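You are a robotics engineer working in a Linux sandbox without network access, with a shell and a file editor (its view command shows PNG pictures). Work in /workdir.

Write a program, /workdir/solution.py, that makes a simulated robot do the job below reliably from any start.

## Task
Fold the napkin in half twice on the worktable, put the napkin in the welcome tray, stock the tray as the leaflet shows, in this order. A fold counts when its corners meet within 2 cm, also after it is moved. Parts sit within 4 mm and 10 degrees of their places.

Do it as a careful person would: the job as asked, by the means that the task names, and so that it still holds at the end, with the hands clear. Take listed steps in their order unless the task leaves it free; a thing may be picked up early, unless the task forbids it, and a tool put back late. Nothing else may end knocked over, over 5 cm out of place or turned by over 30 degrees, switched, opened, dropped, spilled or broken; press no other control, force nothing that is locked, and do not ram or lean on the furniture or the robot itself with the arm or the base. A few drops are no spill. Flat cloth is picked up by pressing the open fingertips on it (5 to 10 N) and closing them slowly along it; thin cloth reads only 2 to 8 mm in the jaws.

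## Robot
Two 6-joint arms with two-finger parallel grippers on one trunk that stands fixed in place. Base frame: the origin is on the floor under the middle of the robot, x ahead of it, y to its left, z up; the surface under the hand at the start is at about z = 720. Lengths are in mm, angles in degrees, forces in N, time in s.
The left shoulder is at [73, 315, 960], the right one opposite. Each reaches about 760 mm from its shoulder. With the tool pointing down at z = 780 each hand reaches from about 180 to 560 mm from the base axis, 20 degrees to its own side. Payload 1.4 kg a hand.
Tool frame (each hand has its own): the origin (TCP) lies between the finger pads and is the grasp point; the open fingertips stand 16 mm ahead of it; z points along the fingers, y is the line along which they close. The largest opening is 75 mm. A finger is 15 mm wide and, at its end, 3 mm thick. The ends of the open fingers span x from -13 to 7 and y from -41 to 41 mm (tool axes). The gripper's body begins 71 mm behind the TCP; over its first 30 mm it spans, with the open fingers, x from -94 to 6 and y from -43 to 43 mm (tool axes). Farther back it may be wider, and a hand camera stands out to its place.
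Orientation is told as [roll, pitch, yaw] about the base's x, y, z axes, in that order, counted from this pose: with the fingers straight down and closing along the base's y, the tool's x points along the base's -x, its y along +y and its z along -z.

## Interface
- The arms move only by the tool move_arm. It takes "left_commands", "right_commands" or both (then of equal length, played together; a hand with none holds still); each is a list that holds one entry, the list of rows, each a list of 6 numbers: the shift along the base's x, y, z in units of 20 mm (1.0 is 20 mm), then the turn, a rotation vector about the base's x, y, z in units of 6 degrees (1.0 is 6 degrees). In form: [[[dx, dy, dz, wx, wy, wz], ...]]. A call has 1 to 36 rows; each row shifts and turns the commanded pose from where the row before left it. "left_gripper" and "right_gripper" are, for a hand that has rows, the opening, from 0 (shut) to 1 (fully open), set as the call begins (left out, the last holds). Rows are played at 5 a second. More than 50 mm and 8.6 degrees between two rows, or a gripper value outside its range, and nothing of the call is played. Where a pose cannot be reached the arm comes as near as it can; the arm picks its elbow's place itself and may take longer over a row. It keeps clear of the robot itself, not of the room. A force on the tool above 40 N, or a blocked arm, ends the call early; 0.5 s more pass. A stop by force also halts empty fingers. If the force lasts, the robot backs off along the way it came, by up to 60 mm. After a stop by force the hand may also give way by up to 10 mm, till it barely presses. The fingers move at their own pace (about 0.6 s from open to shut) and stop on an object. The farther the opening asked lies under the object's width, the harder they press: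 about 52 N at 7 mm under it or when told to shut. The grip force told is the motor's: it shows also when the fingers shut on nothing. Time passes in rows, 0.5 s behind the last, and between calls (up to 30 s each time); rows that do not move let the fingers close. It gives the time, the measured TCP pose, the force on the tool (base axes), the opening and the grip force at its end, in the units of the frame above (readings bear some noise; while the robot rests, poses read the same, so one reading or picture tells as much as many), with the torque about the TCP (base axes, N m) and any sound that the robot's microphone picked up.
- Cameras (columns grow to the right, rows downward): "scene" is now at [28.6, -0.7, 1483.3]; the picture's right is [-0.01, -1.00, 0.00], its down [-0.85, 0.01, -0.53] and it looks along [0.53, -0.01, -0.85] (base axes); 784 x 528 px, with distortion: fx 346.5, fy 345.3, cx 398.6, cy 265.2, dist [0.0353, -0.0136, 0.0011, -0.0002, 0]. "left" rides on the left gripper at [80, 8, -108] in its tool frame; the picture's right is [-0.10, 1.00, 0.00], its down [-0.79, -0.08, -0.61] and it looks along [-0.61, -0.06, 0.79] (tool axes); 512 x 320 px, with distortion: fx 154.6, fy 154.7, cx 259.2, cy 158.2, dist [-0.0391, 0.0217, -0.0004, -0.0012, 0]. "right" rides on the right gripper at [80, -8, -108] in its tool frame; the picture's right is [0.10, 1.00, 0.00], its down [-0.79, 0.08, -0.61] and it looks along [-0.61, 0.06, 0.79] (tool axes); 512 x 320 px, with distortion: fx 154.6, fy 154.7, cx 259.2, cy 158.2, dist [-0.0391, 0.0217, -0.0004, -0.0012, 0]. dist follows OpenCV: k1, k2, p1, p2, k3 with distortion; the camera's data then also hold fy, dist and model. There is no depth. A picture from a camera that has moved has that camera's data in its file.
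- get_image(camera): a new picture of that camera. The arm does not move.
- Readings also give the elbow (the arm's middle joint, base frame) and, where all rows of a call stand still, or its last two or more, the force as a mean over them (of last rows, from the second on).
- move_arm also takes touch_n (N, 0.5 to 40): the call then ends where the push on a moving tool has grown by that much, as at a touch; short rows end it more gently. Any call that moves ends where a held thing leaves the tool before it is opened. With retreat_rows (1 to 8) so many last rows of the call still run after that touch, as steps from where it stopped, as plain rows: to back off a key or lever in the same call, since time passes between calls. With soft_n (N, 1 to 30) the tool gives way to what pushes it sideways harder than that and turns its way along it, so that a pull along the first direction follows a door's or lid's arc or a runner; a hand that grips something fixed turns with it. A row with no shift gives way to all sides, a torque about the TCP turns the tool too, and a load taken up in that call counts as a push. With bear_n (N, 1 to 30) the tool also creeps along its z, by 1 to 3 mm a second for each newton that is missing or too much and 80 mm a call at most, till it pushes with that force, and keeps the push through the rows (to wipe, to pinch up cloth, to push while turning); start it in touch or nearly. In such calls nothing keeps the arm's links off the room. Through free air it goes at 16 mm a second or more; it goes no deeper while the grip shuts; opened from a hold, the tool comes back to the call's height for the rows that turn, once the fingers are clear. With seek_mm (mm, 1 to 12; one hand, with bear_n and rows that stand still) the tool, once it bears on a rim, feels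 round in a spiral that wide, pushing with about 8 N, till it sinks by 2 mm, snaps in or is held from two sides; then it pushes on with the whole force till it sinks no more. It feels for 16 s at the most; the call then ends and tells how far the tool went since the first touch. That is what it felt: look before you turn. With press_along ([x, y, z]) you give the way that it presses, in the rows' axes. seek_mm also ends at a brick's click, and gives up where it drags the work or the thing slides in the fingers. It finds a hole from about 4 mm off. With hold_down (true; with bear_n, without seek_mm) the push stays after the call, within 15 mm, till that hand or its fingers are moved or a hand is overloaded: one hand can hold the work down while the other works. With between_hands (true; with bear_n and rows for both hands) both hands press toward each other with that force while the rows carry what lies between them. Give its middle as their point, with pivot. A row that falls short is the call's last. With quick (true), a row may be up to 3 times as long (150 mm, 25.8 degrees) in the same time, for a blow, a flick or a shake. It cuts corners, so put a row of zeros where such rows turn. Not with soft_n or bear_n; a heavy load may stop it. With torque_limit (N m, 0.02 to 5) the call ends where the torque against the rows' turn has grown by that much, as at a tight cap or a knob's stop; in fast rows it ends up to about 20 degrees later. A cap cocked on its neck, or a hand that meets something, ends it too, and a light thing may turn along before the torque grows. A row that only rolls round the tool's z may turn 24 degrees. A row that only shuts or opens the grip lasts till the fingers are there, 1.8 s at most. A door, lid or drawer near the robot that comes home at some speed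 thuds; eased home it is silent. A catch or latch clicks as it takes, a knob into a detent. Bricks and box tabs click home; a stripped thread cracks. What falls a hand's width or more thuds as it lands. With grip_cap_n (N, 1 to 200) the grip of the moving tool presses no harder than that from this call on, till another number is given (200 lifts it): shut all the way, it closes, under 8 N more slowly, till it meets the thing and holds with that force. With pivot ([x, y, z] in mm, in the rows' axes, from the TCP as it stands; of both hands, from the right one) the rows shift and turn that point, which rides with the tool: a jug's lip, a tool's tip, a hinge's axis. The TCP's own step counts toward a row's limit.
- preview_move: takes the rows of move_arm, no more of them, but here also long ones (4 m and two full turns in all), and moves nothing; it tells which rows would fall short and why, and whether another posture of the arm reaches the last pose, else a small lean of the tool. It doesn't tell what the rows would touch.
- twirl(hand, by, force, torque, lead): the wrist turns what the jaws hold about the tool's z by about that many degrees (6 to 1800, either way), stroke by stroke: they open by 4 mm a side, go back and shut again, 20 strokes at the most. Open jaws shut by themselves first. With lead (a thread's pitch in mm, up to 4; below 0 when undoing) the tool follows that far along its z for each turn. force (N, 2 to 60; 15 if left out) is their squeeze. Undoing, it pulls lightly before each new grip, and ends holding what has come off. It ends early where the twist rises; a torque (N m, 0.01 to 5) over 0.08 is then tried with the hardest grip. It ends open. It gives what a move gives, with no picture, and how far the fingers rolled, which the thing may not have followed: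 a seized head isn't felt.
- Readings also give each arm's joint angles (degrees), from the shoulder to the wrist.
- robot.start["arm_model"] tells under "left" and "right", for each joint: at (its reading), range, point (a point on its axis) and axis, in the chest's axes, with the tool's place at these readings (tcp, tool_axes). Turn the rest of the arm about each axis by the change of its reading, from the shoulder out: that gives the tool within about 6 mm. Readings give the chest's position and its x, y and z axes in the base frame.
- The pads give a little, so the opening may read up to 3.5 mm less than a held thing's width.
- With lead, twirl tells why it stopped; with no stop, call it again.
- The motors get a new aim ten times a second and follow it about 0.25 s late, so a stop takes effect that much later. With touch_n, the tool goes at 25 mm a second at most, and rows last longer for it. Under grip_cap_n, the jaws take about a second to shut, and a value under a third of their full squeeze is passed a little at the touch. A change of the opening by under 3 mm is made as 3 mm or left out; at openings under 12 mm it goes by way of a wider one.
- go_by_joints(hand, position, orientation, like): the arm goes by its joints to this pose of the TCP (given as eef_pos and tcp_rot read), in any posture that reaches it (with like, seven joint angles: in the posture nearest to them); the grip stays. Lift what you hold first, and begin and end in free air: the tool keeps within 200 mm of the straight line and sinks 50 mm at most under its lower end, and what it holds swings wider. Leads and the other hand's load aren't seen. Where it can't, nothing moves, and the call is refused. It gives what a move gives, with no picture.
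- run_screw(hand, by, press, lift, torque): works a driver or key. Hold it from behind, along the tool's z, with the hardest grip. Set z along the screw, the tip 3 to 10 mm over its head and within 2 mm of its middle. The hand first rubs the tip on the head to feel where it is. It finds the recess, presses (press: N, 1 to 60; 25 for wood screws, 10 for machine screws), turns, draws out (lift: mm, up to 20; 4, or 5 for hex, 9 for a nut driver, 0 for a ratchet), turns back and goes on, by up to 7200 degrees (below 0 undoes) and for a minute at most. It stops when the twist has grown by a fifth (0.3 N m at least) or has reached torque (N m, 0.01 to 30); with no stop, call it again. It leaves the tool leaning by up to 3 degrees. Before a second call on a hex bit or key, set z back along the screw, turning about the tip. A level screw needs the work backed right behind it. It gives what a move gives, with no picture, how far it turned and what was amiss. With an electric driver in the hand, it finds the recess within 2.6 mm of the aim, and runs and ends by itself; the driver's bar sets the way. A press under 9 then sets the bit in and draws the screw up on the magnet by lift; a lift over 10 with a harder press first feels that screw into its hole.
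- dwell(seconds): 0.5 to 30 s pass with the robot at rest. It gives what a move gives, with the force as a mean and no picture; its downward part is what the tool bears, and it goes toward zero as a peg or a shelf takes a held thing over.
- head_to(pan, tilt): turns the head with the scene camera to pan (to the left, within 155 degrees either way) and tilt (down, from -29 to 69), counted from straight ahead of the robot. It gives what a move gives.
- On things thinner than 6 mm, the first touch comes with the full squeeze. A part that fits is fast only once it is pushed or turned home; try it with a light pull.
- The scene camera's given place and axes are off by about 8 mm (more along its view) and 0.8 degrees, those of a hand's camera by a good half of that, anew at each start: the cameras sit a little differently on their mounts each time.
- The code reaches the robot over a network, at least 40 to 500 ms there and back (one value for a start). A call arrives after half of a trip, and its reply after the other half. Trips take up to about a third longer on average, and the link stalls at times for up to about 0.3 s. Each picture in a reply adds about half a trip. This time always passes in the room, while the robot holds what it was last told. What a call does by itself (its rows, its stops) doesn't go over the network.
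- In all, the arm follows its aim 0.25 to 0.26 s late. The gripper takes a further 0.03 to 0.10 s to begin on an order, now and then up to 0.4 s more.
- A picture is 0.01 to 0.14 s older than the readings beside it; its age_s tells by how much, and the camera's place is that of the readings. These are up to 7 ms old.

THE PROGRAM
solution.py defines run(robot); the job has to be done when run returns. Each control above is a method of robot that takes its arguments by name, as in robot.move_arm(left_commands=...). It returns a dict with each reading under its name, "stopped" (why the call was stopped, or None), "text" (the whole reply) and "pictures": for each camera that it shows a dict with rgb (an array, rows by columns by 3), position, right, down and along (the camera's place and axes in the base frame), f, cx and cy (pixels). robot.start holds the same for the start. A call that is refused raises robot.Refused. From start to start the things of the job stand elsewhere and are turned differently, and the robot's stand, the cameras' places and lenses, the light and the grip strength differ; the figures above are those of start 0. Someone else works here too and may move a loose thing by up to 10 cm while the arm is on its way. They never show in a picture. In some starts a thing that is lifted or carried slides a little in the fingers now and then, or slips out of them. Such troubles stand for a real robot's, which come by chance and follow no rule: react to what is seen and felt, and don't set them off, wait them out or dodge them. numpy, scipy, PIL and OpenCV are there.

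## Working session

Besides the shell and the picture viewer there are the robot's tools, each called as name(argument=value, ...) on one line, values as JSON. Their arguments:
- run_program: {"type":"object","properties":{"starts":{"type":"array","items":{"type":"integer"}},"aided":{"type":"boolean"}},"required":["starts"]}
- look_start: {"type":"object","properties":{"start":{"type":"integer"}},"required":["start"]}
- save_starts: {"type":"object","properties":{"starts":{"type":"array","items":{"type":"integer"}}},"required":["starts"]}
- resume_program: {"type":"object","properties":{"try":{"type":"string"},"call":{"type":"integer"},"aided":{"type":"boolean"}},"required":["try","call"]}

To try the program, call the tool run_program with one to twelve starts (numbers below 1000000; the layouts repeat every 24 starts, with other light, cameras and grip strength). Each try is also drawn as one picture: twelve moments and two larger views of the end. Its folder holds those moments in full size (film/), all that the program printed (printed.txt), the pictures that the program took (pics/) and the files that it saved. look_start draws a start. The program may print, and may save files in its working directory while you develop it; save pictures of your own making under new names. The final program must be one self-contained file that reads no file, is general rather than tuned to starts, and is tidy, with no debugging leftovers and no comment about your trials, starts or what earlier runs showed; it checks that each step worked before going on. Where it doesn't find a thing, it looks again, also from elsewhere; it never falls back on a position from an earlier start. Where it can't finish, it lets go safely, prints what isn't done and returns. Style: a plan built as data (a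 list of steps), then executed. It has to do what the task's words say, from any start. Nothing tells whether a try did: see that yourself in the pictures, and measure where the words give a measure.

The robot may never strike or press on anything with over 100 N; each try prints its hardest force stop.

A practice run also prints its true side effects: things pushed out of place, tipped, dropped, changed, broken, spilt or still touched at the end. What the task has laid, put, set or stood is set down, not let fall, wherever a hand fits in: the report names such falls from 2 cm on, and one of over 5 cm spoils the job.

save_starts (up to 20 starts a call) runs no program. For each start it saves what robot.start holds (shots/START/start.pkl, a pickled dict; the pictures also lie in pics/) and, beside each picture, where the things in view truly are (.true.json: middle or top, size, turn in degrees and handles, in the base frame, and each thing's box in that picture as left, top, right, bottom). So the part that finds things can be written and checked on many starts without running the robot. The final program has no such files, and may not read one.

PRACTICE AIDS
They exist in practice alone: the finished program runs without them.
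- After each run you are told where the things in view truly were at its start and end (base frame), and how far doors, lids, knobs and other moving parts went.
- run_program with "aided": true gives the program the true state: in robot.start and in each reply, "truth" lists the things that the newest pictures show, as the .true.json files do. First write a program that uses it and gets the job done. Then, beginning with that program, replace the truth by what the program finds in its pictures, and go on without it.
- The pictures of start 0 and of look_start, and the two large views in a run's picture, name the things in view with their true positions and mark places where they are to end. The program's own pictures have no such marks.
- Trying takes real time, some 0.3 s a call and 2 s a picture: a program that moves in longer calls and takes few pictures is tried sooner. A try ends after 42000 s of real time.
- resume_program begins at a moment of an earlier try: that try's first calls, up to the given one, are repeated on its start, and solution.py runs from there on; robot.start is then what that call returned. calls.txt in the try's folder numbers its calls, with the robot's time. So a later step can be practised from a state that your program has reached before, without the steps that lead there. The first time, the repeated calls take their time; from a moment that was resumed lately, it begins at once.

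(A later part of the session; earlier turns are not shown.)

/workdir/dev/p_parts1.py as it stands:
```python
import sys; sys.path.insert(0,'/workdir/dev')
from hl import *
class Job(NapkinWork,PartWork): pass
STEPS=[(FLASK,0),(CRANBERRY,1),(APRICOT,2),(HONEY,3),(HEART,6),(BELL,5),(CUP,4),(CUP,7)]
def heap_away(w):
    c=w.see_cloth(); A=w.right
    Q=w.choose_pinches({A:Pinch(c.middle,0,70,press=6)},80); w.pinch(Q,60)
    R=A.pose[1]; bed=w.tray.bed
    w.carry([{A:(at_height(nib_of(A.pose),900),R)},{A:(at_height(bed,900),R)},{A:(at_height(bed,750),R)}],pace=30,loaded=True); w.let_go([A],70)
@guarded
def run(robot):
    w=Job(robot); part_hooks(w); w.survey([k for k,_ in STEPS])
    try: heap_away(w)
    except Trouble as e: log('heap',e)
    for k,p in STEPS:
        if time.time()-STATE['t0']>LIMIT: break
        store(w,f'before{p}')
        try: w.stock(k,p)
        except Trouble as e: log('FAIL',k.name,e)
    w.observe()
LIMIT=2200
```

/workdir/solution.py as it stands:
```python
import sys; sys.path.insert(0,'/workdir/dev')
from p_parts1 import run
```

```bash
cd /workdir/dev; cat src/m_napkin.py | head -c 29500
```

```text
# ---------------------------------------------------------------- handling the napkin

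HALF = NAPKIN / 2
DRAG_HEIGHT = 14.0
SWIVEL_PRESS = 10.0
MOST_HANDLINGS = 110


@dataclass
class Pinch:
    """Where the fingertips meet the cloth, and the hand's yaw, opening and lean there.

    An `exact` pinch lies on a border between two stripes, by which the hand's picture guides it.
    """
    point: np.ndarray
    yaw: float
    opening: float = 50.0
    lean: float = 0.0
    cost: float = 0.0
    press: float = 8.0
    squeeze: float = 60.0
    exact: bool = False

    @property
    def pose(self):
        return by_nib(self.point, tool(self.yaw, self.lean))


@dataclass
class Lay:
    """A planned lift of the napkin through the stops of `rise`, and its way down through the points of `slope`.

    A stop gives, for each hand, the point of its nib and its orientation. `across` points from the right hand to the left.
    """
    pinches: dict
    rise: list
    across: np.ndarray
    widest: float
    slope: list
    rolls: tuple = (0,) * 12

    def stop(self, middle, span, roll=0.0):
        return {arm: (middle + arm.side * span / 2 * self.across, turn(np.radians(roll) * Y) @ R) for arm, (_, R) in self.rise[-1].items()}

    def descent(self, span):
        return [self.stop(point, span, roll) for point, roll in zip(self.slope, self.rolls)]


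class ClothWork(Worker):
    """Pinching, hanging and laying cloth."""

    grips = failures = ()
    handlings = 0

    def see_cloth(self):
        self.observe()
        self.free = ~hidden(1e6 * Z, self.table, self.things()) & ~grow(hidden(1e6 * Z, self.table, [self.tray.hull]), 4)
        return first([self.cloth], 'the napkin is not seen')

    def is_free(self, middle, way, long, wide, spare=4):
        d = (self.table.points[::3, ::3] - middle) @ np.array([way, np.cross(Z, way)]).T
        inside = (np.abs(d) < [long / 2, wide / 2]).all(-1)
        return (inside & ~self.free[::3, ::3]).sum() < spare

    def pinch_options(self, arm, wish, spread, leans):
        """Pinches like the wished one that an arm can make with both fingertips on the table, each with the arm's shape."""
        options, out = [], bearing(wish.point - arm.chain.base)
        for change, flip in itertools.product(range(-spread, spread + 1, 10), (0, 180)):
            yaw, last = out + wrap(wish.yaw + change + flip - out), None
            for lean in sorted(leans, key=abs) if abs(yaw - out) < (90 if spread > 20 else 130) else []:
                if spread > 20 and last is not None and lean < last + 15:
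                    continue
                cost = (change / (5 + spread / 4)) ** 2 + (lean / 35) ** 2 + (lean / 36) ** 6 + (abs(yaw - out) / 100) ** 4
                pinch = replace(wish, yaw=yaw, lean=lean, cost=cost)
                q = arm.joints(shifted(pinch.pose, -8 * Z), margin=9)
                if q is not None and clearance(arm.shape(q, wish.opening), self.solids()) > 5 and self.can_rise(arm, pinch.pose):
                    last = lean
                    options.append((pinch, arm.shape(q, wish.opening)))
        return options

    def can_rise(self, arm, pose):
        try:
            return all(self.leaned(arm, nib_of(pose) + by * Z, pose[1], 7.0) for by in (70, 170))
        except Trouble:
            return False

    def choose_pinches(self, wishes, spread, leans=range(-25, 41, 5)):
        """The best pinches like the wished ones that the hands can make together."""
        if sum(arm.side * wish.point[1] for arm, wish in wishes.items()) < -40 and len(wishes) > 1:
            return None
        options = [self.pinch_options(arm, wish, spread, leans) for arm, wish in wishes.items()]
        best, least = None, np.inf
        for choice in sorted(itertools.product(*options), key=lambda c: sum(pinch.cost for pinch, _ in c)):
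            pinches, shapes = zip(*choice)
            cost = sum(pinch.cost for pinch in pinches)
            if cost > least:
                break
            gap = gap_between(*shapes) if len(shapes) > 1 else np.inf
            cost += 0.2 * max(ARM_GAP + 12 - gap, 0)
            if gap > ARM_GAP and cost < least:
                best, least = dict(zip(wishes, pinches)), cost
        return best

    def holding(self, stop, margins=(11.0,)):
        """Poses for a stop, leaned as reach and room need it."""
        for margin, gap, least in itertools.product(margins, (ARM_GAP + 10, ARM_GAP), (-30, 10, 20, 30, 40)):
            try:
                poses = {arm: self.leaned(arm, point, R, margin, least, margin, 4.0) for arm, (point, R) in stop.items()}
            except Trouble:
                continue
            if self.gap(poses, 5) > gap - 11 + margin:
                return poses
        raise Trouble('the hands cannot hold the napkin there')

    def carry(self, stops, **options):
        poses = [self.holding(stop, (11.0, 7.0, 3.0)) for stop in stops]
        self.body.move({arm: [p[arm] for p in poses] for arm in stops[0]}, **options)

    def approach(self, pinches):
        """Brings open fingertips to just above the cloth. Returns the poses in which they will touch it."""
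        self.travel({arm: self.raised(arm, pinch.pose, 70) for arm, pinch in pinches.items()},
                    {arm: pinch.opening for arm, pinch in pinches.items()})
        for arm in pinches:
            self.look(arm)
        poses = {arm: self.leaned(arm, pinch.point, pinch.pose[1], 6.0) for arm, pinch in pinches.items()}
        self.hover(poses)
        return poses

    def hover(self, poses, move=True):
        over = {arm: shifted(pose, 12 * Z) for arm, pose in poses.items()}
        if move:
            self.body.move({arm: [pose] for arm, pose in over.items()}, pace=18)
        self.body.settle(over, within=1.2, rounds=3, degrees=1.0)

    def off_border(self, arm, pinch):
        """How far beyond the border of an exact pinch the middle of the fingertips is, along their closing line."""
        across, tips = heading(pinch.yaw + 90), arm.pose[0] + arm.pose[1] @ TIP_APEXES.mean(0)
        phase = stripe_phase(self.glance(arm), arm.own_pixels(), at_height(tips, min(tips[2], TABLE_Z + 2)), across)
        return wrap(phase - math.copysign(CHECK / 4, self.cloth.phase(pinch.point, across)), CHECK)

    def press(self, pinches):
        """Presses open fingertips on the cloth, anew where they miss an exact pinch. Returns their poses."""
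        poses = self.approach(pinches)

        def correct(arm, hovered, miss):
            across = heading(pinches[arm].yaw + 90)
            poses[arm] = shifted(poses[arm], ((hovered - poses[arm][0]) @ across - miss) * across)

        for arm in [arm for arm, pinch in pinches.items() if pinch.exact]:
            miss = self.off_border(arm, pinches[arm])
            HOOK('miss', 'hover', arm, pinches[arm], miss)
            correct(arm, arm.pose[0], miss)
            self.hover({arm: poses[arm]}, abs(miss) > 4)
        arms = list(pinches)
        for allowed in (1.2, 1.5, 1.8, 2.4, np.inf):
            hovered = {arm: arm.pose[0] for arm in arms}
            self.body.move({arm: [shifted(poses[arm], -2 * Z)] for arm in arms}, pace=8, rest=3, pressing=True,
                           push={arm: -pinches[arm].press * (Z + 0.6 * flat(poses[arm][1][:, 2])) for arm in arms})
            misses = {arm: self.off_border(arm, pinches[arm]) for arm in arms if pinches[arm].exact}
            for arm, miss in misses.items():
                HOOK('miss', 'press', arm, pinches[arm], miss)
            arms = [arm for arm, miss in misses.items() if abs(miss) > allowed]
            if not arms:
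                break
            for arm in arms:
                correct(arm, hovered[arm], misses[arm])
            self.body.move({arm: [shifted(arm.pose, 12 * Z)] for arm in arms}, pace=8)
            self.hover({arm: poses[arm] for arm in arms})
        return poses

    def pinch(self, pinches, lift=25.0):
        """Presses open fingertips on the cloth, shuts them and lifts. A light press takes the upper layer, a firm one all."""
        poses, like = self.press(pinches), next(iter(pinches.values()))
        HOOK('pressed', poses)
        for _ in range(2):
            if not self.body.grip({arm: 0 for arm in poses}, rows=int(4 + max(arm.opening for arm in poses) / 6), grip_cap_n=like.squeeze)['stopped']:
                break
        HOOK('shut')
        self.body.move({arm: [self.raised(arm, pose, lift)] for arm, pose in poses.items()}, pace=15)
        HOOK('lifted')
        self.check_held(poses)

    @staticmethod
    def holds_cloth(arm):
        return 0.3 < arm.opening < 24 and arm.squeeze > 1

    def check_held(self, arms):
        if not all(map(self.holds_cloth, arms)):
            raise Trouble('the napkin is not in the fingers')

    def let_go(self, arms, opening=30):
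        if arms:
            self.grips = [nib_of(arm.pose) for arm in arms]
            self.body.grip({arm: max(opening, arm.opening) for arm in arms}, rows=3)
            self.body.move({arm: [self.raised(arm, arm.pose, 35), self.raised(arm, shifted(arm.pose, 20 * arm.side * Y), 70)]
                            for arm in arms}, pace=20, rest=0)

    def stretch(self, lay):
        """Moves the hands apart till the cloth between them is taut. Returns how far apart they are."""
        def span():
            return (nib_of(self.left.pose) - nib_of(self.right.pose)) @ lay.across

        top = np.mean([point for point, _ in lay.rise[-1].values()], axis=0)
        while span() < lay.widest - 6:
            before, step = span(), min(lay.widest / 8, lay.widest - span())
            self.carry([lay.stop(top, before + step)], pace=10, pressing=True)
            self.check_held(self.arms)
            if span() < before + 0.5 * step:
                break
        return span()

    def plan_lay(self, pinches, slope, across, widest=0.0, follow=None, rolls=(0,) * 12):
        """How to lift the napkin and draw it down a slope, with the hands abreast along `across`.

        The hands turn by the share `follow` of the cloth's turn; without it they turn as suits their reach.
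        """
        middle = np.mean([pinch.point for pinch in pinches.values()], axis=0)
        top = at_height((middle + slope[0]) / 2, slope[0][2])
        line = sum(arm.side * (pinch.point - middle) for arm, pinch in pinches.items())
        spin = wrap(bearing(across) - bearing(line)) if widest else 0.0
        span = widest and np.clip(0.95 * norm(line), min(160, widest - 8), widest - 8)
        for share in (follow,) if follow else (1.0, 0.6, 0.2):
            rise = [{} for _ in range(4)]
            for arm, pinch in pinches.items():
                yaw, lean = pinch.yaw + share * spin, pinch.lean
                if not follow:
                    yaw, lean = -arm.side * share * np.clip(-arm.side * (pinch.yaw + spin), -35, 110), 0
                for stop, t, up in zip(rise, (0.1, 0.4, 0.7, 1), (0.45, 0.75, 0.9, 1)):
                    aside = arm.side * (norm(line) + t * (span - norm(line))) / 2 * heading(bearing(line) + t * spin)
                    stop[arm] = (middle + (top - middle) * [t, t, up] + aside,
                                 tool(pinch.yaw + t * (yaw - pinch.yaw), pinch.lean + t * (lean - pinch.lean)))
            lay = Lay(pinches, rise, heading(bearing(line) + spin), widest, slope, rolls)
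            try:
                for stop in [stop for apart in {span, widest} for stop in lay.descent(apart)[::-1] + [lay.stop(top, apart)]] + rise:
                    self.holding(stop)
                for a, b in itertools.pairwise(lay.descent(span)):
                    self.holding({arm: blend(a[arm], b[arm], 0.5) for arm in a}, (7.0,))
                return lay
            except Trouble:
                continue
        return None

    def lay(self, lay):
        """Takes hold of the napkin, hangs it and lays it down again."""
        HOOK('plan', lay.pinches)
        arms = list(lay.pinches)
        self.handlings += 1
        try:
            self.pinch(lay.pinches)
            self.carry(lay.rise, pace=28)
            self.check_held(arms)
            span = self.stretch(lay) - lay.widest / 80 if lay.widest else 0
            self.carry(lay.descent(span)[:1], pace=22, rest=3, loaded=True)
            self.check_held(arms)
            HOOK('hang')
            self.carry(lay.descent(span)[1:], pace=18, loaded=True)
            HOOK('down')
            self.failures = ()
        except Trouble:
            self.failures += (lay.pinches,)
            self.sink([arm for arm in arms if self.holds_cloth(arm)])
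            raise
        finally:
            self.let_go([arm for arm in arms if arm.opening < 20 or nib_of(arm.pose)[2] < TABLE_Z + 40])

    def sink(self, arms):
        """Takes hands that still hold cloth down to the middle of the free table, if they can get there."""
        try:
            if arms and max(nib_of(arm.pose)[2] for arm in arms) > TABLE_Z + 45:
                place, middle = self.free_places()[0], np.mean([nib_of(arm.pose) for arm in arms], axis=0)
                self.carry([{arm: (at_height(place + nib_of(arm.pose) - middle, z), arm.pose[1]) for arm in arms}
                            for z in (middle[2], TABLE_Z + 20)], pace=25, loaded=True)
        except Trouble:
            pass

    def free_places(self):
        """Middles of free patches of table for the open napkin, the roomiest and handiest first."""
        wish, found = np.array([self.table.low[0] + 168, 0, TABLE_Z]), []
        taken = np.pad(~self.free, 1, constant_values=True).astype(np.float32)
        for spare in (120, 100, 80, 60, 40, 20, 0, -20, -40):
            cells = ((NAPKIN + np.array([spare, min(spare, 30)])) / CELL).astype(int)
            blocked = cv2.boxFilter(taken, -1, tuple(cells), normalize=False, borderType=cv2.BORDER_REPLICATE)[1:-1, 1:-1]
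            places = self.table.points[blocked < 25]
            if len(places):
                cost = np.linalg.norm((places - wish) * [3, 1, 1], axis=1) - spare - min(spare, 40)
                found.append((cost.min(), places[cost.argmin()]))
        if not found:
            raise Trouble('there is no room for the napkin on the table')
        return [place for _, place in sorted(found, key=lambda f: f[0])]


class NapkinWork(ClothWork, PartWork):
    """Spreading and folding the napkin."""

    layers = 1
    open_corner = 0

    @property
    def leeway(self):
        """How much more the napkin's shape may be off once it has been handled very often."""
        return max(self.handlings - 20, 0) / 10

    def long_slope(self, end, way, length):
        """A slope that starts as far back as there is room."""
        room = end[0] - max(self.table.low[0] - 45, 185) if way[0] > 0 else self.table.low[0] + 345 - end[0]
        start = end - way * min(room / abs(way[0]), 1.4 * length)
        return [start + (length + 60) * Z, start + (length + 15) * Z, (start + end) / 2 + (length / 2 + 10) * Z, end + 5 * Z]

    def was_held(self, bend):
        return any(norm(flat(bend.point - grip)) < 80 for grip in self.grips)

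    def two_hand_spreads(self, cloth, best_spin):
        """Lays that take the napkin by the ends of a hem and draw it out with that hem in front, turned by about `best_spin`."""
        choices = []
        for merit, start, end in cloth.hems()[:8] if cloth.area > 0.3 * NAPKIN ** 2 else cloth.far_sides():
            if min(start.hold[0][0], end.hold[0][0]) > self.table.low[0] + 15:
                merit -= 250 * (self.was_held(start) and self.was_held(end))
                for side, bends in ((1, (end, start)), (-1, (start, end))):
                    spin = abs(wrap(90 * side - bearing(end.point - start.point)))
                    if spin < 125:
                        weight = np.interp(cloth.area / NAPKIN ** 2, [0.5, 0.8], [0.2, 1.2]) + best_spin / 45
                        choices.append((merit - weight * abs(spin - best_spin) - 10 * side, side, bends))
        for _, side, bends in sorted(choices, key=lambda choice: -choice[0])[:14]:
            wishes = {arm: Pinch(*bend.hold) for arm, bend in zip(self.arms, bends)}
            pinches = self.is_new(wishes) and self.choose_pinches(wishes, 80)
            for place in self.free_places()[:3] if pinches else []:
                end = place + side * (HALF - 8) * X
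                if side > 0 and self.dips()[0] > 0:
                    yield self.plan_lay(pinches, self.over_edge(end, NAPKIN - 14, 130), Y, NAPKIN - 8)
                yield self.plan_lay(pinches, self.long_slope(end, side * X, NAPKIN - 14), Y, NAPKIN - 8)

    def is_new(self, wishes):
        """Whether these pinches differ from those that have failed since the napkin last moved."""
        return not any(failed.keys() == wishes.keys() and all(norm(failed[arm].point - wish.point) < 12 for arm, wish in wishes.items())
                       for failed in self.failures)

    def one_hand_spreads(self, cloth):
        """Lays that take the napkin by a sharp tip and draw it out along the diagonal."""
        bends = [bend for bend in cloth.bends() if bend.hold[0][0] > self.table.low[0] + 15]
        for bend in sorted(bends, key=lambda bend: bend.angle - 60 * cloth.squareness(bend) + 80 * self.was_held(bend))[:4]:
            for arm in sorted(self.arms, key=lambda arm: -arm.side * bend.point[1]):
                wishes = {arm: Pinch(*bend.hold)}
                pinches = self.is_new(wishes) and self.choose_pinches(wishes, 80)
                way = heading(45 * arm.side)
                for place in self.free_places()[:3] if pinches else []:
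                    yield self.plan_lay(pinches, self.long_slope(place + 160 * way, way, 1.15 * NAPKIN), Y)

    def spreads(self, cloth, stale):
        """Lays that take folds out of the napkin. They differ as the count of `stale` ones, which did no good, rises."""
        if self.layers == 2:
            yield from self.unfold_strip(cloth)
        if self.layers == 4:
            yield from self.unfold_packet(cloth)
        if stale > 3:
            yield from self.one_hand_spreads(cloth)
        yield from self.two_hand_spreads(cloth, 90 * (stale == 2 and cloth.area > 0.8 * NAPKIN ** 2))
        yield from self.one_hand_spreads(cloth)
        yield from self.unfold_packet(cloth)

    def spread(self):
        """Hangs the napkin and lays it down till it lies open, at least once."""
        best, stale, cloth = 0, 0, self.see_cloth()
        while self.handlings < MOST_HANDLINGS:
            try:
                self.lay(self.planned(functools.partial(self.spreads, cloth, stale), cloth.middle, 'the napkin offers no place to take it by'))
                self.layers = 1
            except Trouble as trouble:
                HOOK('trouble', trouble)
                self.handlings += 1
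            cloth = self.see_cloth()
            if self.lies_open():
                return
            best, stale = (cloth.area, 0) if cloth.area > best + 2000 or stale > 3 else (best, stale + 1)
        raise Trouble('the napkin does not come to lie open')

    def planned(self, plans, place, complaint):
        """The first of the plans. If there is none, parts are taken away from a place till there is."""
        for _ in range(3):
            with contextlib.suppress(Trouble):
                return first(plans(), complaint)
            if not any(norm(part.middle - place) < 330 for part in self.loose):
                break
            self.make_room(place)
            self.see_cloth()
        return first(plans(), complaint)

    def in_order(self, cloth):
        """The napkin's corners, counter-clockwise, with the side that was last held between the second and the third."""
        corners = cloth.corners()
        k = np.linalg.norm((corners + np.roll(corners, -1, axis=0)) / 2 - np.mean(self.grips or corners[:1], axis=0), axis=1).argmin()
        return np.roll(corners, 1 - k, axis=0)

    def measures(self):
        """The lengths of the napkin's sides and the bluntness of its corners, in order."""
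        corners = self.in_order(self.cloth)
        return (np.linalg.norm(np.roll(corners, -1, axis=0) - corners, axis=1),
                np.linalg.norm(corners[:, None] - self.cloth.outline, axis=-1).min(1))

    def lies_open(self):
        if len(self.grips) < 2 or self.cloth.area < (0.9 - self.leeway / 200) * NAPKIN ** 2:
            return False
        (a, b, c, d), (sides, blunt) = self.in_order(self.cloth), self.measures()
        return (abs(unit(b - a + c - d)[0]) > 0.85 and abs(sides[3] - NAPKIN + 2) < 9 + self.leeway
                and min(sides[::2]) > NAPKIN - 23 - self.leeway and (blunt < np.add([14, 17, 17, 14], self.leeway)).all())

    def is_strip(self):
        """Whether the napkin is folded in half with its corners together: else one layer would stand out."""
        sides, blunt = self.measures()
        return (np.abs(sides - [143, 287, 143, 289]) < np.add([7, 12, 7, 8], self.leeway)).all() and max(blunt[[0, 3]]) < 13 + self.leeway

    def is_packet(self):
        """Whether the napkin is folded twice with its corners together."""
        return (np.abs(self.measures()[0] - 143) < 11 + self.leeway).all()

    def lies_in_tray(self):
        inside = np.abs((self.cloth.outline - self.tray.bed) @ self.tray.axes)[:, :2] < BED_LONG / 2 + 3
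        return inside.all() and (np.abs(self.cloth.sides() - 143) < 16 + self.leeway).all()

    def over_edge(self, end, hanging, dip):
        """The way for hanging cloth down in front of the table and then over the edge, which strokes it flat."""
        near = self.table.low[0]
        x = max(near - 55, 204)
        return [np.array([x, end[1], TABLE_Z + z]) for x, z in
                ((x, hanging + 45), (x, hanging - dip), (near + 25, 0.6 * (hanging - dip)), (end[0] - 40, 16), (end[0], 6))]

    def dips(self):
        """How far hanging cloth may be let down in front of the table."""
        return (60, -15) if self.table.low[0] > 245 else (-15,)

    def abreast(self, wishes, leans):
        return self.choose_pinches(dict(zip(self.arms, sorted(wishes, key=lambda wish: -wish.point[1]))), 0, leans)

    def lanes(self, wide, long):
        """Middles of free lanes from the table's near edge: roomy ones near the robot's middle first."""
        x, found = self.table.low[0] + long / 2 + 8, []
        for spare, y in itertools.product((60, 30, 10, -10), sorted(range(-220, 221, 5), key=abs)):
            if all(abs(y - other) >= 20 for other in found) and self.is_free(np.array([x, y, TABLE_Z]), X, long, wide + spare):
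                found.append(y)
        return found

    def folds(self, pinches, wide, ahead):
        """Lays that take cloth by its middle line, so that its halves hang side by side."""
        for dip, y, far in itertools.product(self.dips(), self.lanes(wide, ahead), (ahead, 175)) if pinches else ():
            way = self.over_edge(np.array([self.table.low[0] + far, y, TABLE_Z]), HALF - 10, dip)
            widest = norm(pinches[self.left].point - pinches[self.right].point) + 10
            for rolls in ((0, 0, 0, 20, 20), (30, 35, 30, 20, 20)):
                yield self.plan_lay(pinches, way, Y, widest, 1.0, rolls)

    def swivels(self, middle, closed):
        """Ways for both hands to turn the strip under their fingertips, so that one end points at the robot."""
        choices = []
        for angle, way, x, y in itertools.product((60, 75, 90), (1, -1), range(165, 211, 15), range(-140, 141, 20)):
            place, spin = np.array([self.table.low[0] + x, y, TABLE_Z]), wrap(way * angle - bearing(closed))
            choices.append((norm(place - middle) + 3 * (90 - angle) + 0.5 * abs(spin) + 0.5 * abs(y) + x, place, spin, way))
        for spare, (_, place, spin, way) in itertools.product((12, -10, -30), sorted(choices, key=lambda choice: choice[0])):
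            stops = [(middle + t * (place - middle), bearing(closed) + t * spin) for t in np.linspace(0, 1, 7)]
            stops[-1] = place, stops[-1][1] + 5 * np.sign(spin)
            if all(self.is_free(point, heading(yaw), HALF + spare, NAPKIN + spare) for point, yaw in stops[:1:-1]):
                across = HALF / 2 * heading(bearing(closed) + spin)
                if self.abreast(self.across_strip(place + across, place - across), range(20, 46, 5)):
                    yield self.presses(stops)

    def presses(self, stops):
        """The hands' ways for moving the strip through stops of its middle and its heading."""
        ways = {}
        for arm in self.arms:
            points = [point + arm.side * (95 + 0.5 * k) * heading(yaw + 90) for k, (point, yaw) in enumerate(stops)]
            start = bearing(points[3] - arm.chain.base) - stops[3][1]
            for lean in (0, 10, 20, 30, 40):
                way = [Pinch(point, start + yaw, 20, lean) for point, (_, yaw) in zip(points, stops)]
                if all(self.can_press(arm, pinch) for pinch in way[::-1]):
                    ways[arm] = way
                    break
            else:
                return None
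        apart = all(self.gap({arm: way[k].pose for arm, way in ways.items()}, 20) > ARM_GAP for k in range(len(stops)))
        return ways if apart else None

    def can_press(self, arm, pinch):
        q = arm.joints(shifted(pinch.pose, -8 * Z), margin=9)
        return q is not None and clearance(arm.shape(q, pinch.opening), self.solids()) > 5

    def swivel(self):
        cloth, (a, b, c, d) = self.cloth, self.in_order(self.cloth)
        ways = self.planned(functools.partial(self.swivels, cloth.middle, np.cross(unit(c - b + d - a), Z)), cloth.middle,
                            'there is no room to turn the napkin')
        self.handlings += 1
        HOOK('plan', {arm: way[0] for arm, way in ways.items()})
        poses = self.approach({arm: way[0] for arm, way in ways.items()})
        self.body.move({arm: [pose] for arm, pose in poses.items()}, pace=8, rest=3, push=dict.fromkeys(ways, -SWIVEL_PRESS * Z), pressing=True)
        self.body.move({arm: [pinch.pose for pinch in way[1:]] for arm, way in ways.items()}, pace=14, bear=-SWIVEL_PRESS * Z)
        self.let_go(self.arms, 20)
        way = ways[self.left]
        self.grips = [np.mean(self.grips, axis=0) + turn(np.radians(way[-1].yaw - way[0].yaw) * Z) @ ((b + c) / 2 - cloth.middle)]

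    def fold_once(self):
        a, b, c, d = self.in_order(self.cloth)
        ends = self.cloth.on_border([a + HALF * unit(b - a), d + HALF * unit(c - d)], unit(b - a + c - d))
        HOOK('ends', ends)
        along = unit(ends[1] - ends[0])
        wishes = [Pinch(end + 17 * way, bearing(along), 44, exact=True) for end, way in zip(ends, (along, -along))]
        self.lay(self.planned(lambda: (lay for least in (10, 20, -25) for lay in self.folds(self.abreast(wishes, range(least, 41, 5)), NAPKIN, 235)),
                              self.cloth.middle, 'there is no room to fold the napkin'))
        self.layers = 2

    @staticmethod
    def across_strip(closed, free):
        """Pinches that raise both layers of the strip between a point of its closed edge and one of its hems."""
        across = unit(free - closed)
        return [Pinch(closed + 14 * across, bearing(across), 44, press=10, exact=True),
                Pinch(free - 16 * across, bearing(across), 72, press=20, exact=True)]

    def fold_again(self):
        a, b, c, d = self.in_order(self.cloth)
        closed, free = self.cloth.on_border([(b + c) / 2, (a + d) / 2], unit(c - b + d - a))
        HOOK('note', ('snap', [round(norm(p - q), 1) for p, q in zip((closed, free), [(b + c) / 2, (a + d) / 2])]))
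        self.lay(self.planned(lambda: self.folds(self.abreast(self.across_strip(closed, free), range(20, 46, 5)), HALF, 210),
                              self.cloth.middle, 'there is no room to fold the napkin again'))
        self.layers, self.open_corner = 4, 3 if free[1] > closed[1] else 0

    def inside_corners(self, cloth, by):
        """The point that lies so far inside the stack of the four corners."""
        corner = self.in_order(cloth)[self.open_corner]
        return corner + by * unit(cloth.middle - corner)

    def pat(self):
        """Presses the stack of corners flat."""
        point = self.inside_corners(self.cloth, 12)
        pinches = first((self.choose_pinches({arm: Pinch(point, 0, 8)}, 80) for arm in sorted(self.arms, key=lambda arm: -arm.side * point[1])),
                        'no hand reaches the corners')
        HOOK('plan', pinches)
        for arm, pose in self.approach({arm: replace(pinch, point=point + 15 * Z) for arm, pinch in pinches.items()}).items():
            self.body.move({arm: [shifted(pose, -12 * Z)]}, pace=6, rest=3, push={arm: -10 * Z}, pressing=True)
            self.body.call('dwell', seconds=2)
            self.body.move({arm: [self.raised(arm, pose, 45)]}, pace=12)

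    def unfold_strip(self, cloth):
        """Takes the upper layer by its hem and draws the napkin out again."""
        a, b, c, d = self.in_order(cloth)
        inward = unit(b - a + c - d)
        for ends in sorted([(a, d), (d, a)], key=lambda ends: -ends[0][1]):
            along = unit(ends[1] - ends[0])
            side = np.sign(np.cross(along, inward)[2]) * -1
            pinches = self.choose_pinches({arm: Pinch(end + 24 * way + 28 * inward, bearing(along), 36)
                                           for arm, end, way in zip(self.arms, ends, (along, -along))}, 20)
            for place in self.free_places()[:3] if pinches else []:
          
```

```bash
cd /workdir/dev; cat src/m_napkin.py | tail -c +29501
```

```text
      yield self.plan_lay(pinches, self.long_slope(place + side * (HALF - 8) * X, side * X, NAPKIN - 14), Y, NAPKIN - 8)

    def unfold_packet(self, cloth):
        """Takes the upper layer near its corner and hangs the napkin from there."""
        for by, arm in itertools.product((46, 60, 75, 100), sorted(self.arms, key=lambda arm: -arm.side * cloth.middle[1])):
            point = self.inside_corners(cloth, by)
            wishes = {arm: Pinch(at_height(point, min(self.tray.floor(point), BED_Z) + 3), 0, 34)}
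            pinches, way = self.is_new(wishes) and self.choose_pinches(wishes, 80), heading(45 * arm.side)
            for place in self.free_places()[:3] if pinches else []:
                yield self.plan_lay(pinches, self.long_slope(place + 160 * way, way, 1.2 * NAPKIN), Y)

    def drag_way(self, pinch, middle, tray, way):
        """The stops that draw the folded napkin over the rim, so that it enters the tray along `way`."""
        start, end = pinch.point, tray.bed + 52 * way
        knee = tray.bed - min(190, 0.6 * norm(flat(tray.bed - start))) * way
        t = np.linspace(0, 1, 60)[:, None]
        curve = (1 - t) ** 3 * start + 3 * t * (1 - t) * knee + t ** 3 * end
        marks = np.r_[0, np.cumsum(np.linalg.norm(np.diff(curve, axis=0), axis=1))]
        stops, behind, yaw = [], middle, pinch.yaw
        for last, point in itertools.pairwise(resampled(curve, marks, np.linspace(0, marks[-1], int(marks[-1] / 30) + 2))):
            yaw += wrap(bearing(point - behind) - bearing(last - behind))
            behind = point - unit(flat(point - behind)) * 1.3 * norm(start - middle)
            stops.append((at_height(point, np.interp(tray.hull.distance(at_height(point, TABLE_Z)), [25, 90], [RIM_Z + 14, TABLE_Z + DRAG_HEIGHT])), yaw))
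        return stops + [(at_height(end + 6 * way, BED_Z + 8), yaw)]

    def put_in_tray(self):
        """Takes the folded napkin by the middle of its last fold and draws it into the tray."""
        arm, cloth, tray, (a, b, c, d) = self.right, self.cloth, self.tray, self.in_order(self.cloth)
        along = unit(c - b)
        inward = np.cross(Z, along)
        wish = Pinch((b + c) / 2 + 8 * inward, bearing(along), 48, press=12, squeeze=8)
        choices = []
        for (pinch, _), k in itertools.product(self.pinch_options(arm, wish, 10, range(0, 41, 5)), range(4)):
            way = heading(tray.yaw + 90 * k)
            veer = abs(wrap(bearing(way) - bearing(tray.bed - pinch.point)))
            if veer < 75:
                choices.append((pinch.cost + (veer / 40) ** 2 + (wrap(bearing(way) - bearing(-inward)) / 70) ** 2, pinch, way))
        for _, pinch, way in sorted(choices, key=lambda choice: choice[0]):
            stops = self.drag_way(pinch, cloth.middle, tray, way)
            for follow, roll in itertools.product((1.0, 0.7), (20, 0)):
                plan = [{arm: (point, turn(np.radians(roll) * max(0, (i + 4 - len(stops)) / 3) * np.cross(Z, way))
                               @ tool(pinch.yaw + follow * (yaw - pinch.yaw), pinch.lean * max(1 - i / 4, 0)))}
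                        for i, (point, yaw) in enumerate(stops)]
                try:
                    for stop in plan:
                        self.holding(stop, (7.0,))
                except Trouble:
                    continue
                HOOK('plan', {arm: pinch})
                HOOK('note', ('drag', round(bearing(way)), follow, roll, round(stops[-1][1] - pinch.yaw)))
                try:
                    self.pinch({arm: pinch}, DRAG_HEIGHT)
                    self.carry(plan[:len(plan) // 3], pace=14, loaded=True)
                    HOOK('hang')
                    self.carry(plan[len(plan) // 3:], pace=14, loaded=True)
                    HOOK('down')
                finally:
                    self.let_go([arm], 26)
                return
        raise Trouble('the tray is out of reach')
```

```bash
cd /workdir/dev; timeout 500 python mp.py 0 2>&1 | tail -8 | cut -c1-300; printf "import sys; sys.path.insert(0,'/workdir/dev')\nfrom p_lab9 import run\n" > /workdir/solution.py; cat hs.py | head -120 | cut -c1-260
```

```text
0: cpu 5+27 fits 1.00 0.86 0.71 flask:l0>S c0 | flask:r-15>P c1 | cranb~:l30>L c2 3s | cranb~:r45>S c3 2s | cranb:r-5>P c3 | apric~:l-10>L c2 4s | apric~:r45>S c3 2s | apric:r-5>P c2 | honey:l-10>S c1 | honey:r-5>P c0 | heart~:l1>L c1 3s | heart~:r44>S c6 | heart:r-0>P c0 | bell:l-5>S c0 | bell:r5>P
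"""dev harness: logging wrappers round the built module"""
import sys,pickle,time,os,traceback
sys.path.insert(0,'/workdir/dev')
import sol
from sol import *
np.set_printoptions(precision=1,suppress=True,linewidth=200)
_F=None; STATE=dict(n=0,t=0,truth=None,t0=time.time(),pics=[])
def log(*a):
    global _F
    if _F is None: _F=open('log.txt','w')
    _F.write(f"[{STATE['n']} {STATE['t']:.0f}s {time.time()-STATE['t0']:.0f}r] "+' '.join(str(x) for x in a)+'\n');_F.flush()
_call=Body.call
def call(self,control,**k):
    r=_call(self,control,**k); STATE['n']+=1; self.last=r if 'left_eef_pos' in r else getattr(self,'last',None); STATE['t']=r.get('time_s',STATE['t'])
    if r.get('truth') is not None: STATE['truth']=r['truth']
    if control!='preview_move':
      for l in r['text'].split('\n'):
        if any(w in l for w in('reach','sound','touch','left the','slip','heard')): log('   !',l[:160])
    if r['stopped']: log('   stopped',r['stopped'])
    return r
Body.call=call
def truth(name):
    T=[t for t in STATE['truth'] or [] if t['name']==name and 'centre' in t]
    return T[0] if T else None
def ypl(R):
    a=Rotation.from_matrix(R@DOWN.T).as_euler('xyz',degrees=True); return np.array([a[2],-a[1],a[0]])
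def keep(view,tag,**k):
    STATE['pics'].append(dict(n=STATE['n'],view=view,tag=tag,truth=STATE['truth'],**k))
_look=Body.look
def look(self,arm,*a,**k):
    v=_look(self,arm,*a,**k); fit,w,g,sp=self.last_fit
    log(f'  look {arm.name} fit {fit:.2f} innov',w.p-g.p,np.degrees(turn_of(w.R@g.R.T)),'resid',w.p-v.p,'at',arm.pose[0],ypl(arm.pose[1]),'mount',arm.mount,f'{arm.tip_match:.2f}')
    keep(v,arm.name,pose=arm.pose,read=arm.read,opening=arm.opening,fit=fit,raw=w)
    return v
Body.look=look
def dump(): pickle.dump(STATE['pics'],open('pics.pkl','wb'))
def guarded(f):
    def run(robot):
        if 'arm_model' not in robot.start:
            pass
        try: f(robot)
        except Exception: log(traceback.format_exc()); print('EXC',traceback.format_exc()[-300:])
        finally: dump()
    return run

def setup(robot):
    """aided dev start: park, level, map in the true frame"""
    b=Body(robot)
    b.play({a:a.along_joints(a.joints(park(a))) for a in b.arms}); b.call('head_to',pan=0,tilt=58)
    head,mid=level_on_table(b.picture('scene'))
    off=flat(mid-[t for t in STATE['truth'] if t['name']=='worktable'][0]['top'][:2]); log('map off',off)
    head=head.moved(-off); M=TableMap(mid-off[:2])
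    t=truth('welcome tray'); d=(M.points-t['centre'])@turn(np.radians(t['yaw'])*Z)
    cov=(abs(d[...,0])<140)&(abs(d[...,1])<200); M.add(head,cov)
    return b,head,M,cov
def park(a): return np.array([150,a.side*555,1000.]),tool(a.side*70,10)
def startno(): return int(os.getcwd().split('start')[-1])

def tsolids():
    if STATE.get('sid') is not STATE['all']: STATE['sid']=STATE['all']; STATE['sol']=_tsolids()
    return STATE['sol']
def _tsolids():
    out=[]
    for t in STATE['all']:
        if 'centre' in t and 'size' in t and t['name']!='napkin':
            R=turn(np.radians(t['yaw'])*Z); h=np.array(t['size'])/2; c=np.array(t['centre'])
            if t.get('tilt',0)>45: h=np.array([h[2],h[2],h[0]]) if 'flask' not in t['name'] else np.array([45,45,20])
            if t['name']=='welcome tray': out+=Tray(c,t['yaw']).solids(); continue
            if 'leaflet' in t['name']: out.append(Solid(c+[50,0,0],R,h-[0,50,0])); continue
            out.append(Solid(c,R,h))
    return out
def aided(cls,robot):
    class W(cls):
        def things(s): return tsolids()
    globals()['W']=W; W.__qualname__='W'; W.__module__='hs'
    w=W(robot); w.park(); w.body.call('head_to',pan=0,tilt=58)
    head,mid=level_on_table(w.body.picture('scene')); STATE['all']=STATE['truth']
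    off=flat(mid-[t for t in STATE['truth'] if t['name']=='worktable'][0]['top'][:2]); log('map off',off)
    w.head=head.moved(-off); w.table=M=TableMap(mid-off[:2])
    t=truth('welcome tray'); d=(M.points-t['centre'])@turn(np.radians(t['yaw'])*Z)
    w.covered=(abs(d[...,0])<122)&(abs(d[...,1])<186); M.add(w.head,w.covered)
    w.N=N=np.array(truth('napkin')['centre'])
    for d,z,yaw in [((-90,135),900,25),((-40,135),890,-10),((-100,125),800,-20)]:
        w.travel({a:w.leaned(a,at_height(N+[d[0],a.side*d[1],0],z),tool(-a.side*yaw)) for a in w.arms})
        for a in w.arms: w.look(a)
    return w
def save(w,name):
    r=w.body.robot; w.body.robot=w.body.last=None; pickle.dump((w.__dict__,STATE['all']),open(name+'.pkl','wb')); w.body.robot=r; log('SAVED',name,'after call',STATE['n'])
def resumed(cls,robot,path):
    class W(cls):
        def things(s): return tsolids()
    w=W.__new__(W); w.__dict__,STATE['all']=pickle.load(open(path,'rb')); w.body.robot=robot; return w
def nap(tag=''):
    t=truth('napkin')
    if t: log('NAP',tag,t['top_z'],t['lies_open'],np.array(t['own_corners']).astype(int).tolist())
    return t
if hasattr(sol,'Worker'):
    _ov=Worker.overview
    def ov(s):
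        v=_ov(s); keep(v,'scene'); nap(); return v
    Worker.overview=ov
    _gr=Body.grip
    def gr(s,o,*a,**k):
        r=_gr(s,o,*a,**k); log('  grip',*[f'{x.name} {x.opening} {x.squeeze}N nib {nib_of(x.pose)} {ypl(x.pose[1])} F {x.force}' for x in o]); return r
    Body.grip=gr
def variant():
    L=open('/workdir/dev/variants.txt').read().strip().split('\n'); open('/workdir/dev/variants.txt','w').write('\n'.join(L[1:])); log('VARIANT',L[0]); return eval(L[0])
def OC(): return np.array(truth('napkin')['own_corners'],float)
def gaps():
    oc=OC(); return [round(norm(oc[i]-oc[j])) for i,j in ((0,1),(2,3),(1,2),(3,0),(0,2),(1,3))]
def hooks(w):
    def hook(tag,pinches=None):
        if tag=='plan':
            STATE['pics'][-1]['poses']=[p.pose for p in pinches.values()]; log('PLAN',[(p.point.round(),round(p.yaw),p.lean) for p in pinches.values()]); return
        log('  ',tag,*[f'{a.name[0]} open {a.opening} nib {nib_of(a.pose)}' for a in w.arms])
        if tag in('hang','over','down'): w.overview(); STATE['pics'][-1]['tag']=tag
        if tag in ('hang',):
            for a in w.arms:
                if a.opening<74 or nib_of(a.pose)[2]<740: keep(w.body.picture(a.name),'h'+tag)
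    sol.HOOK=hook
```

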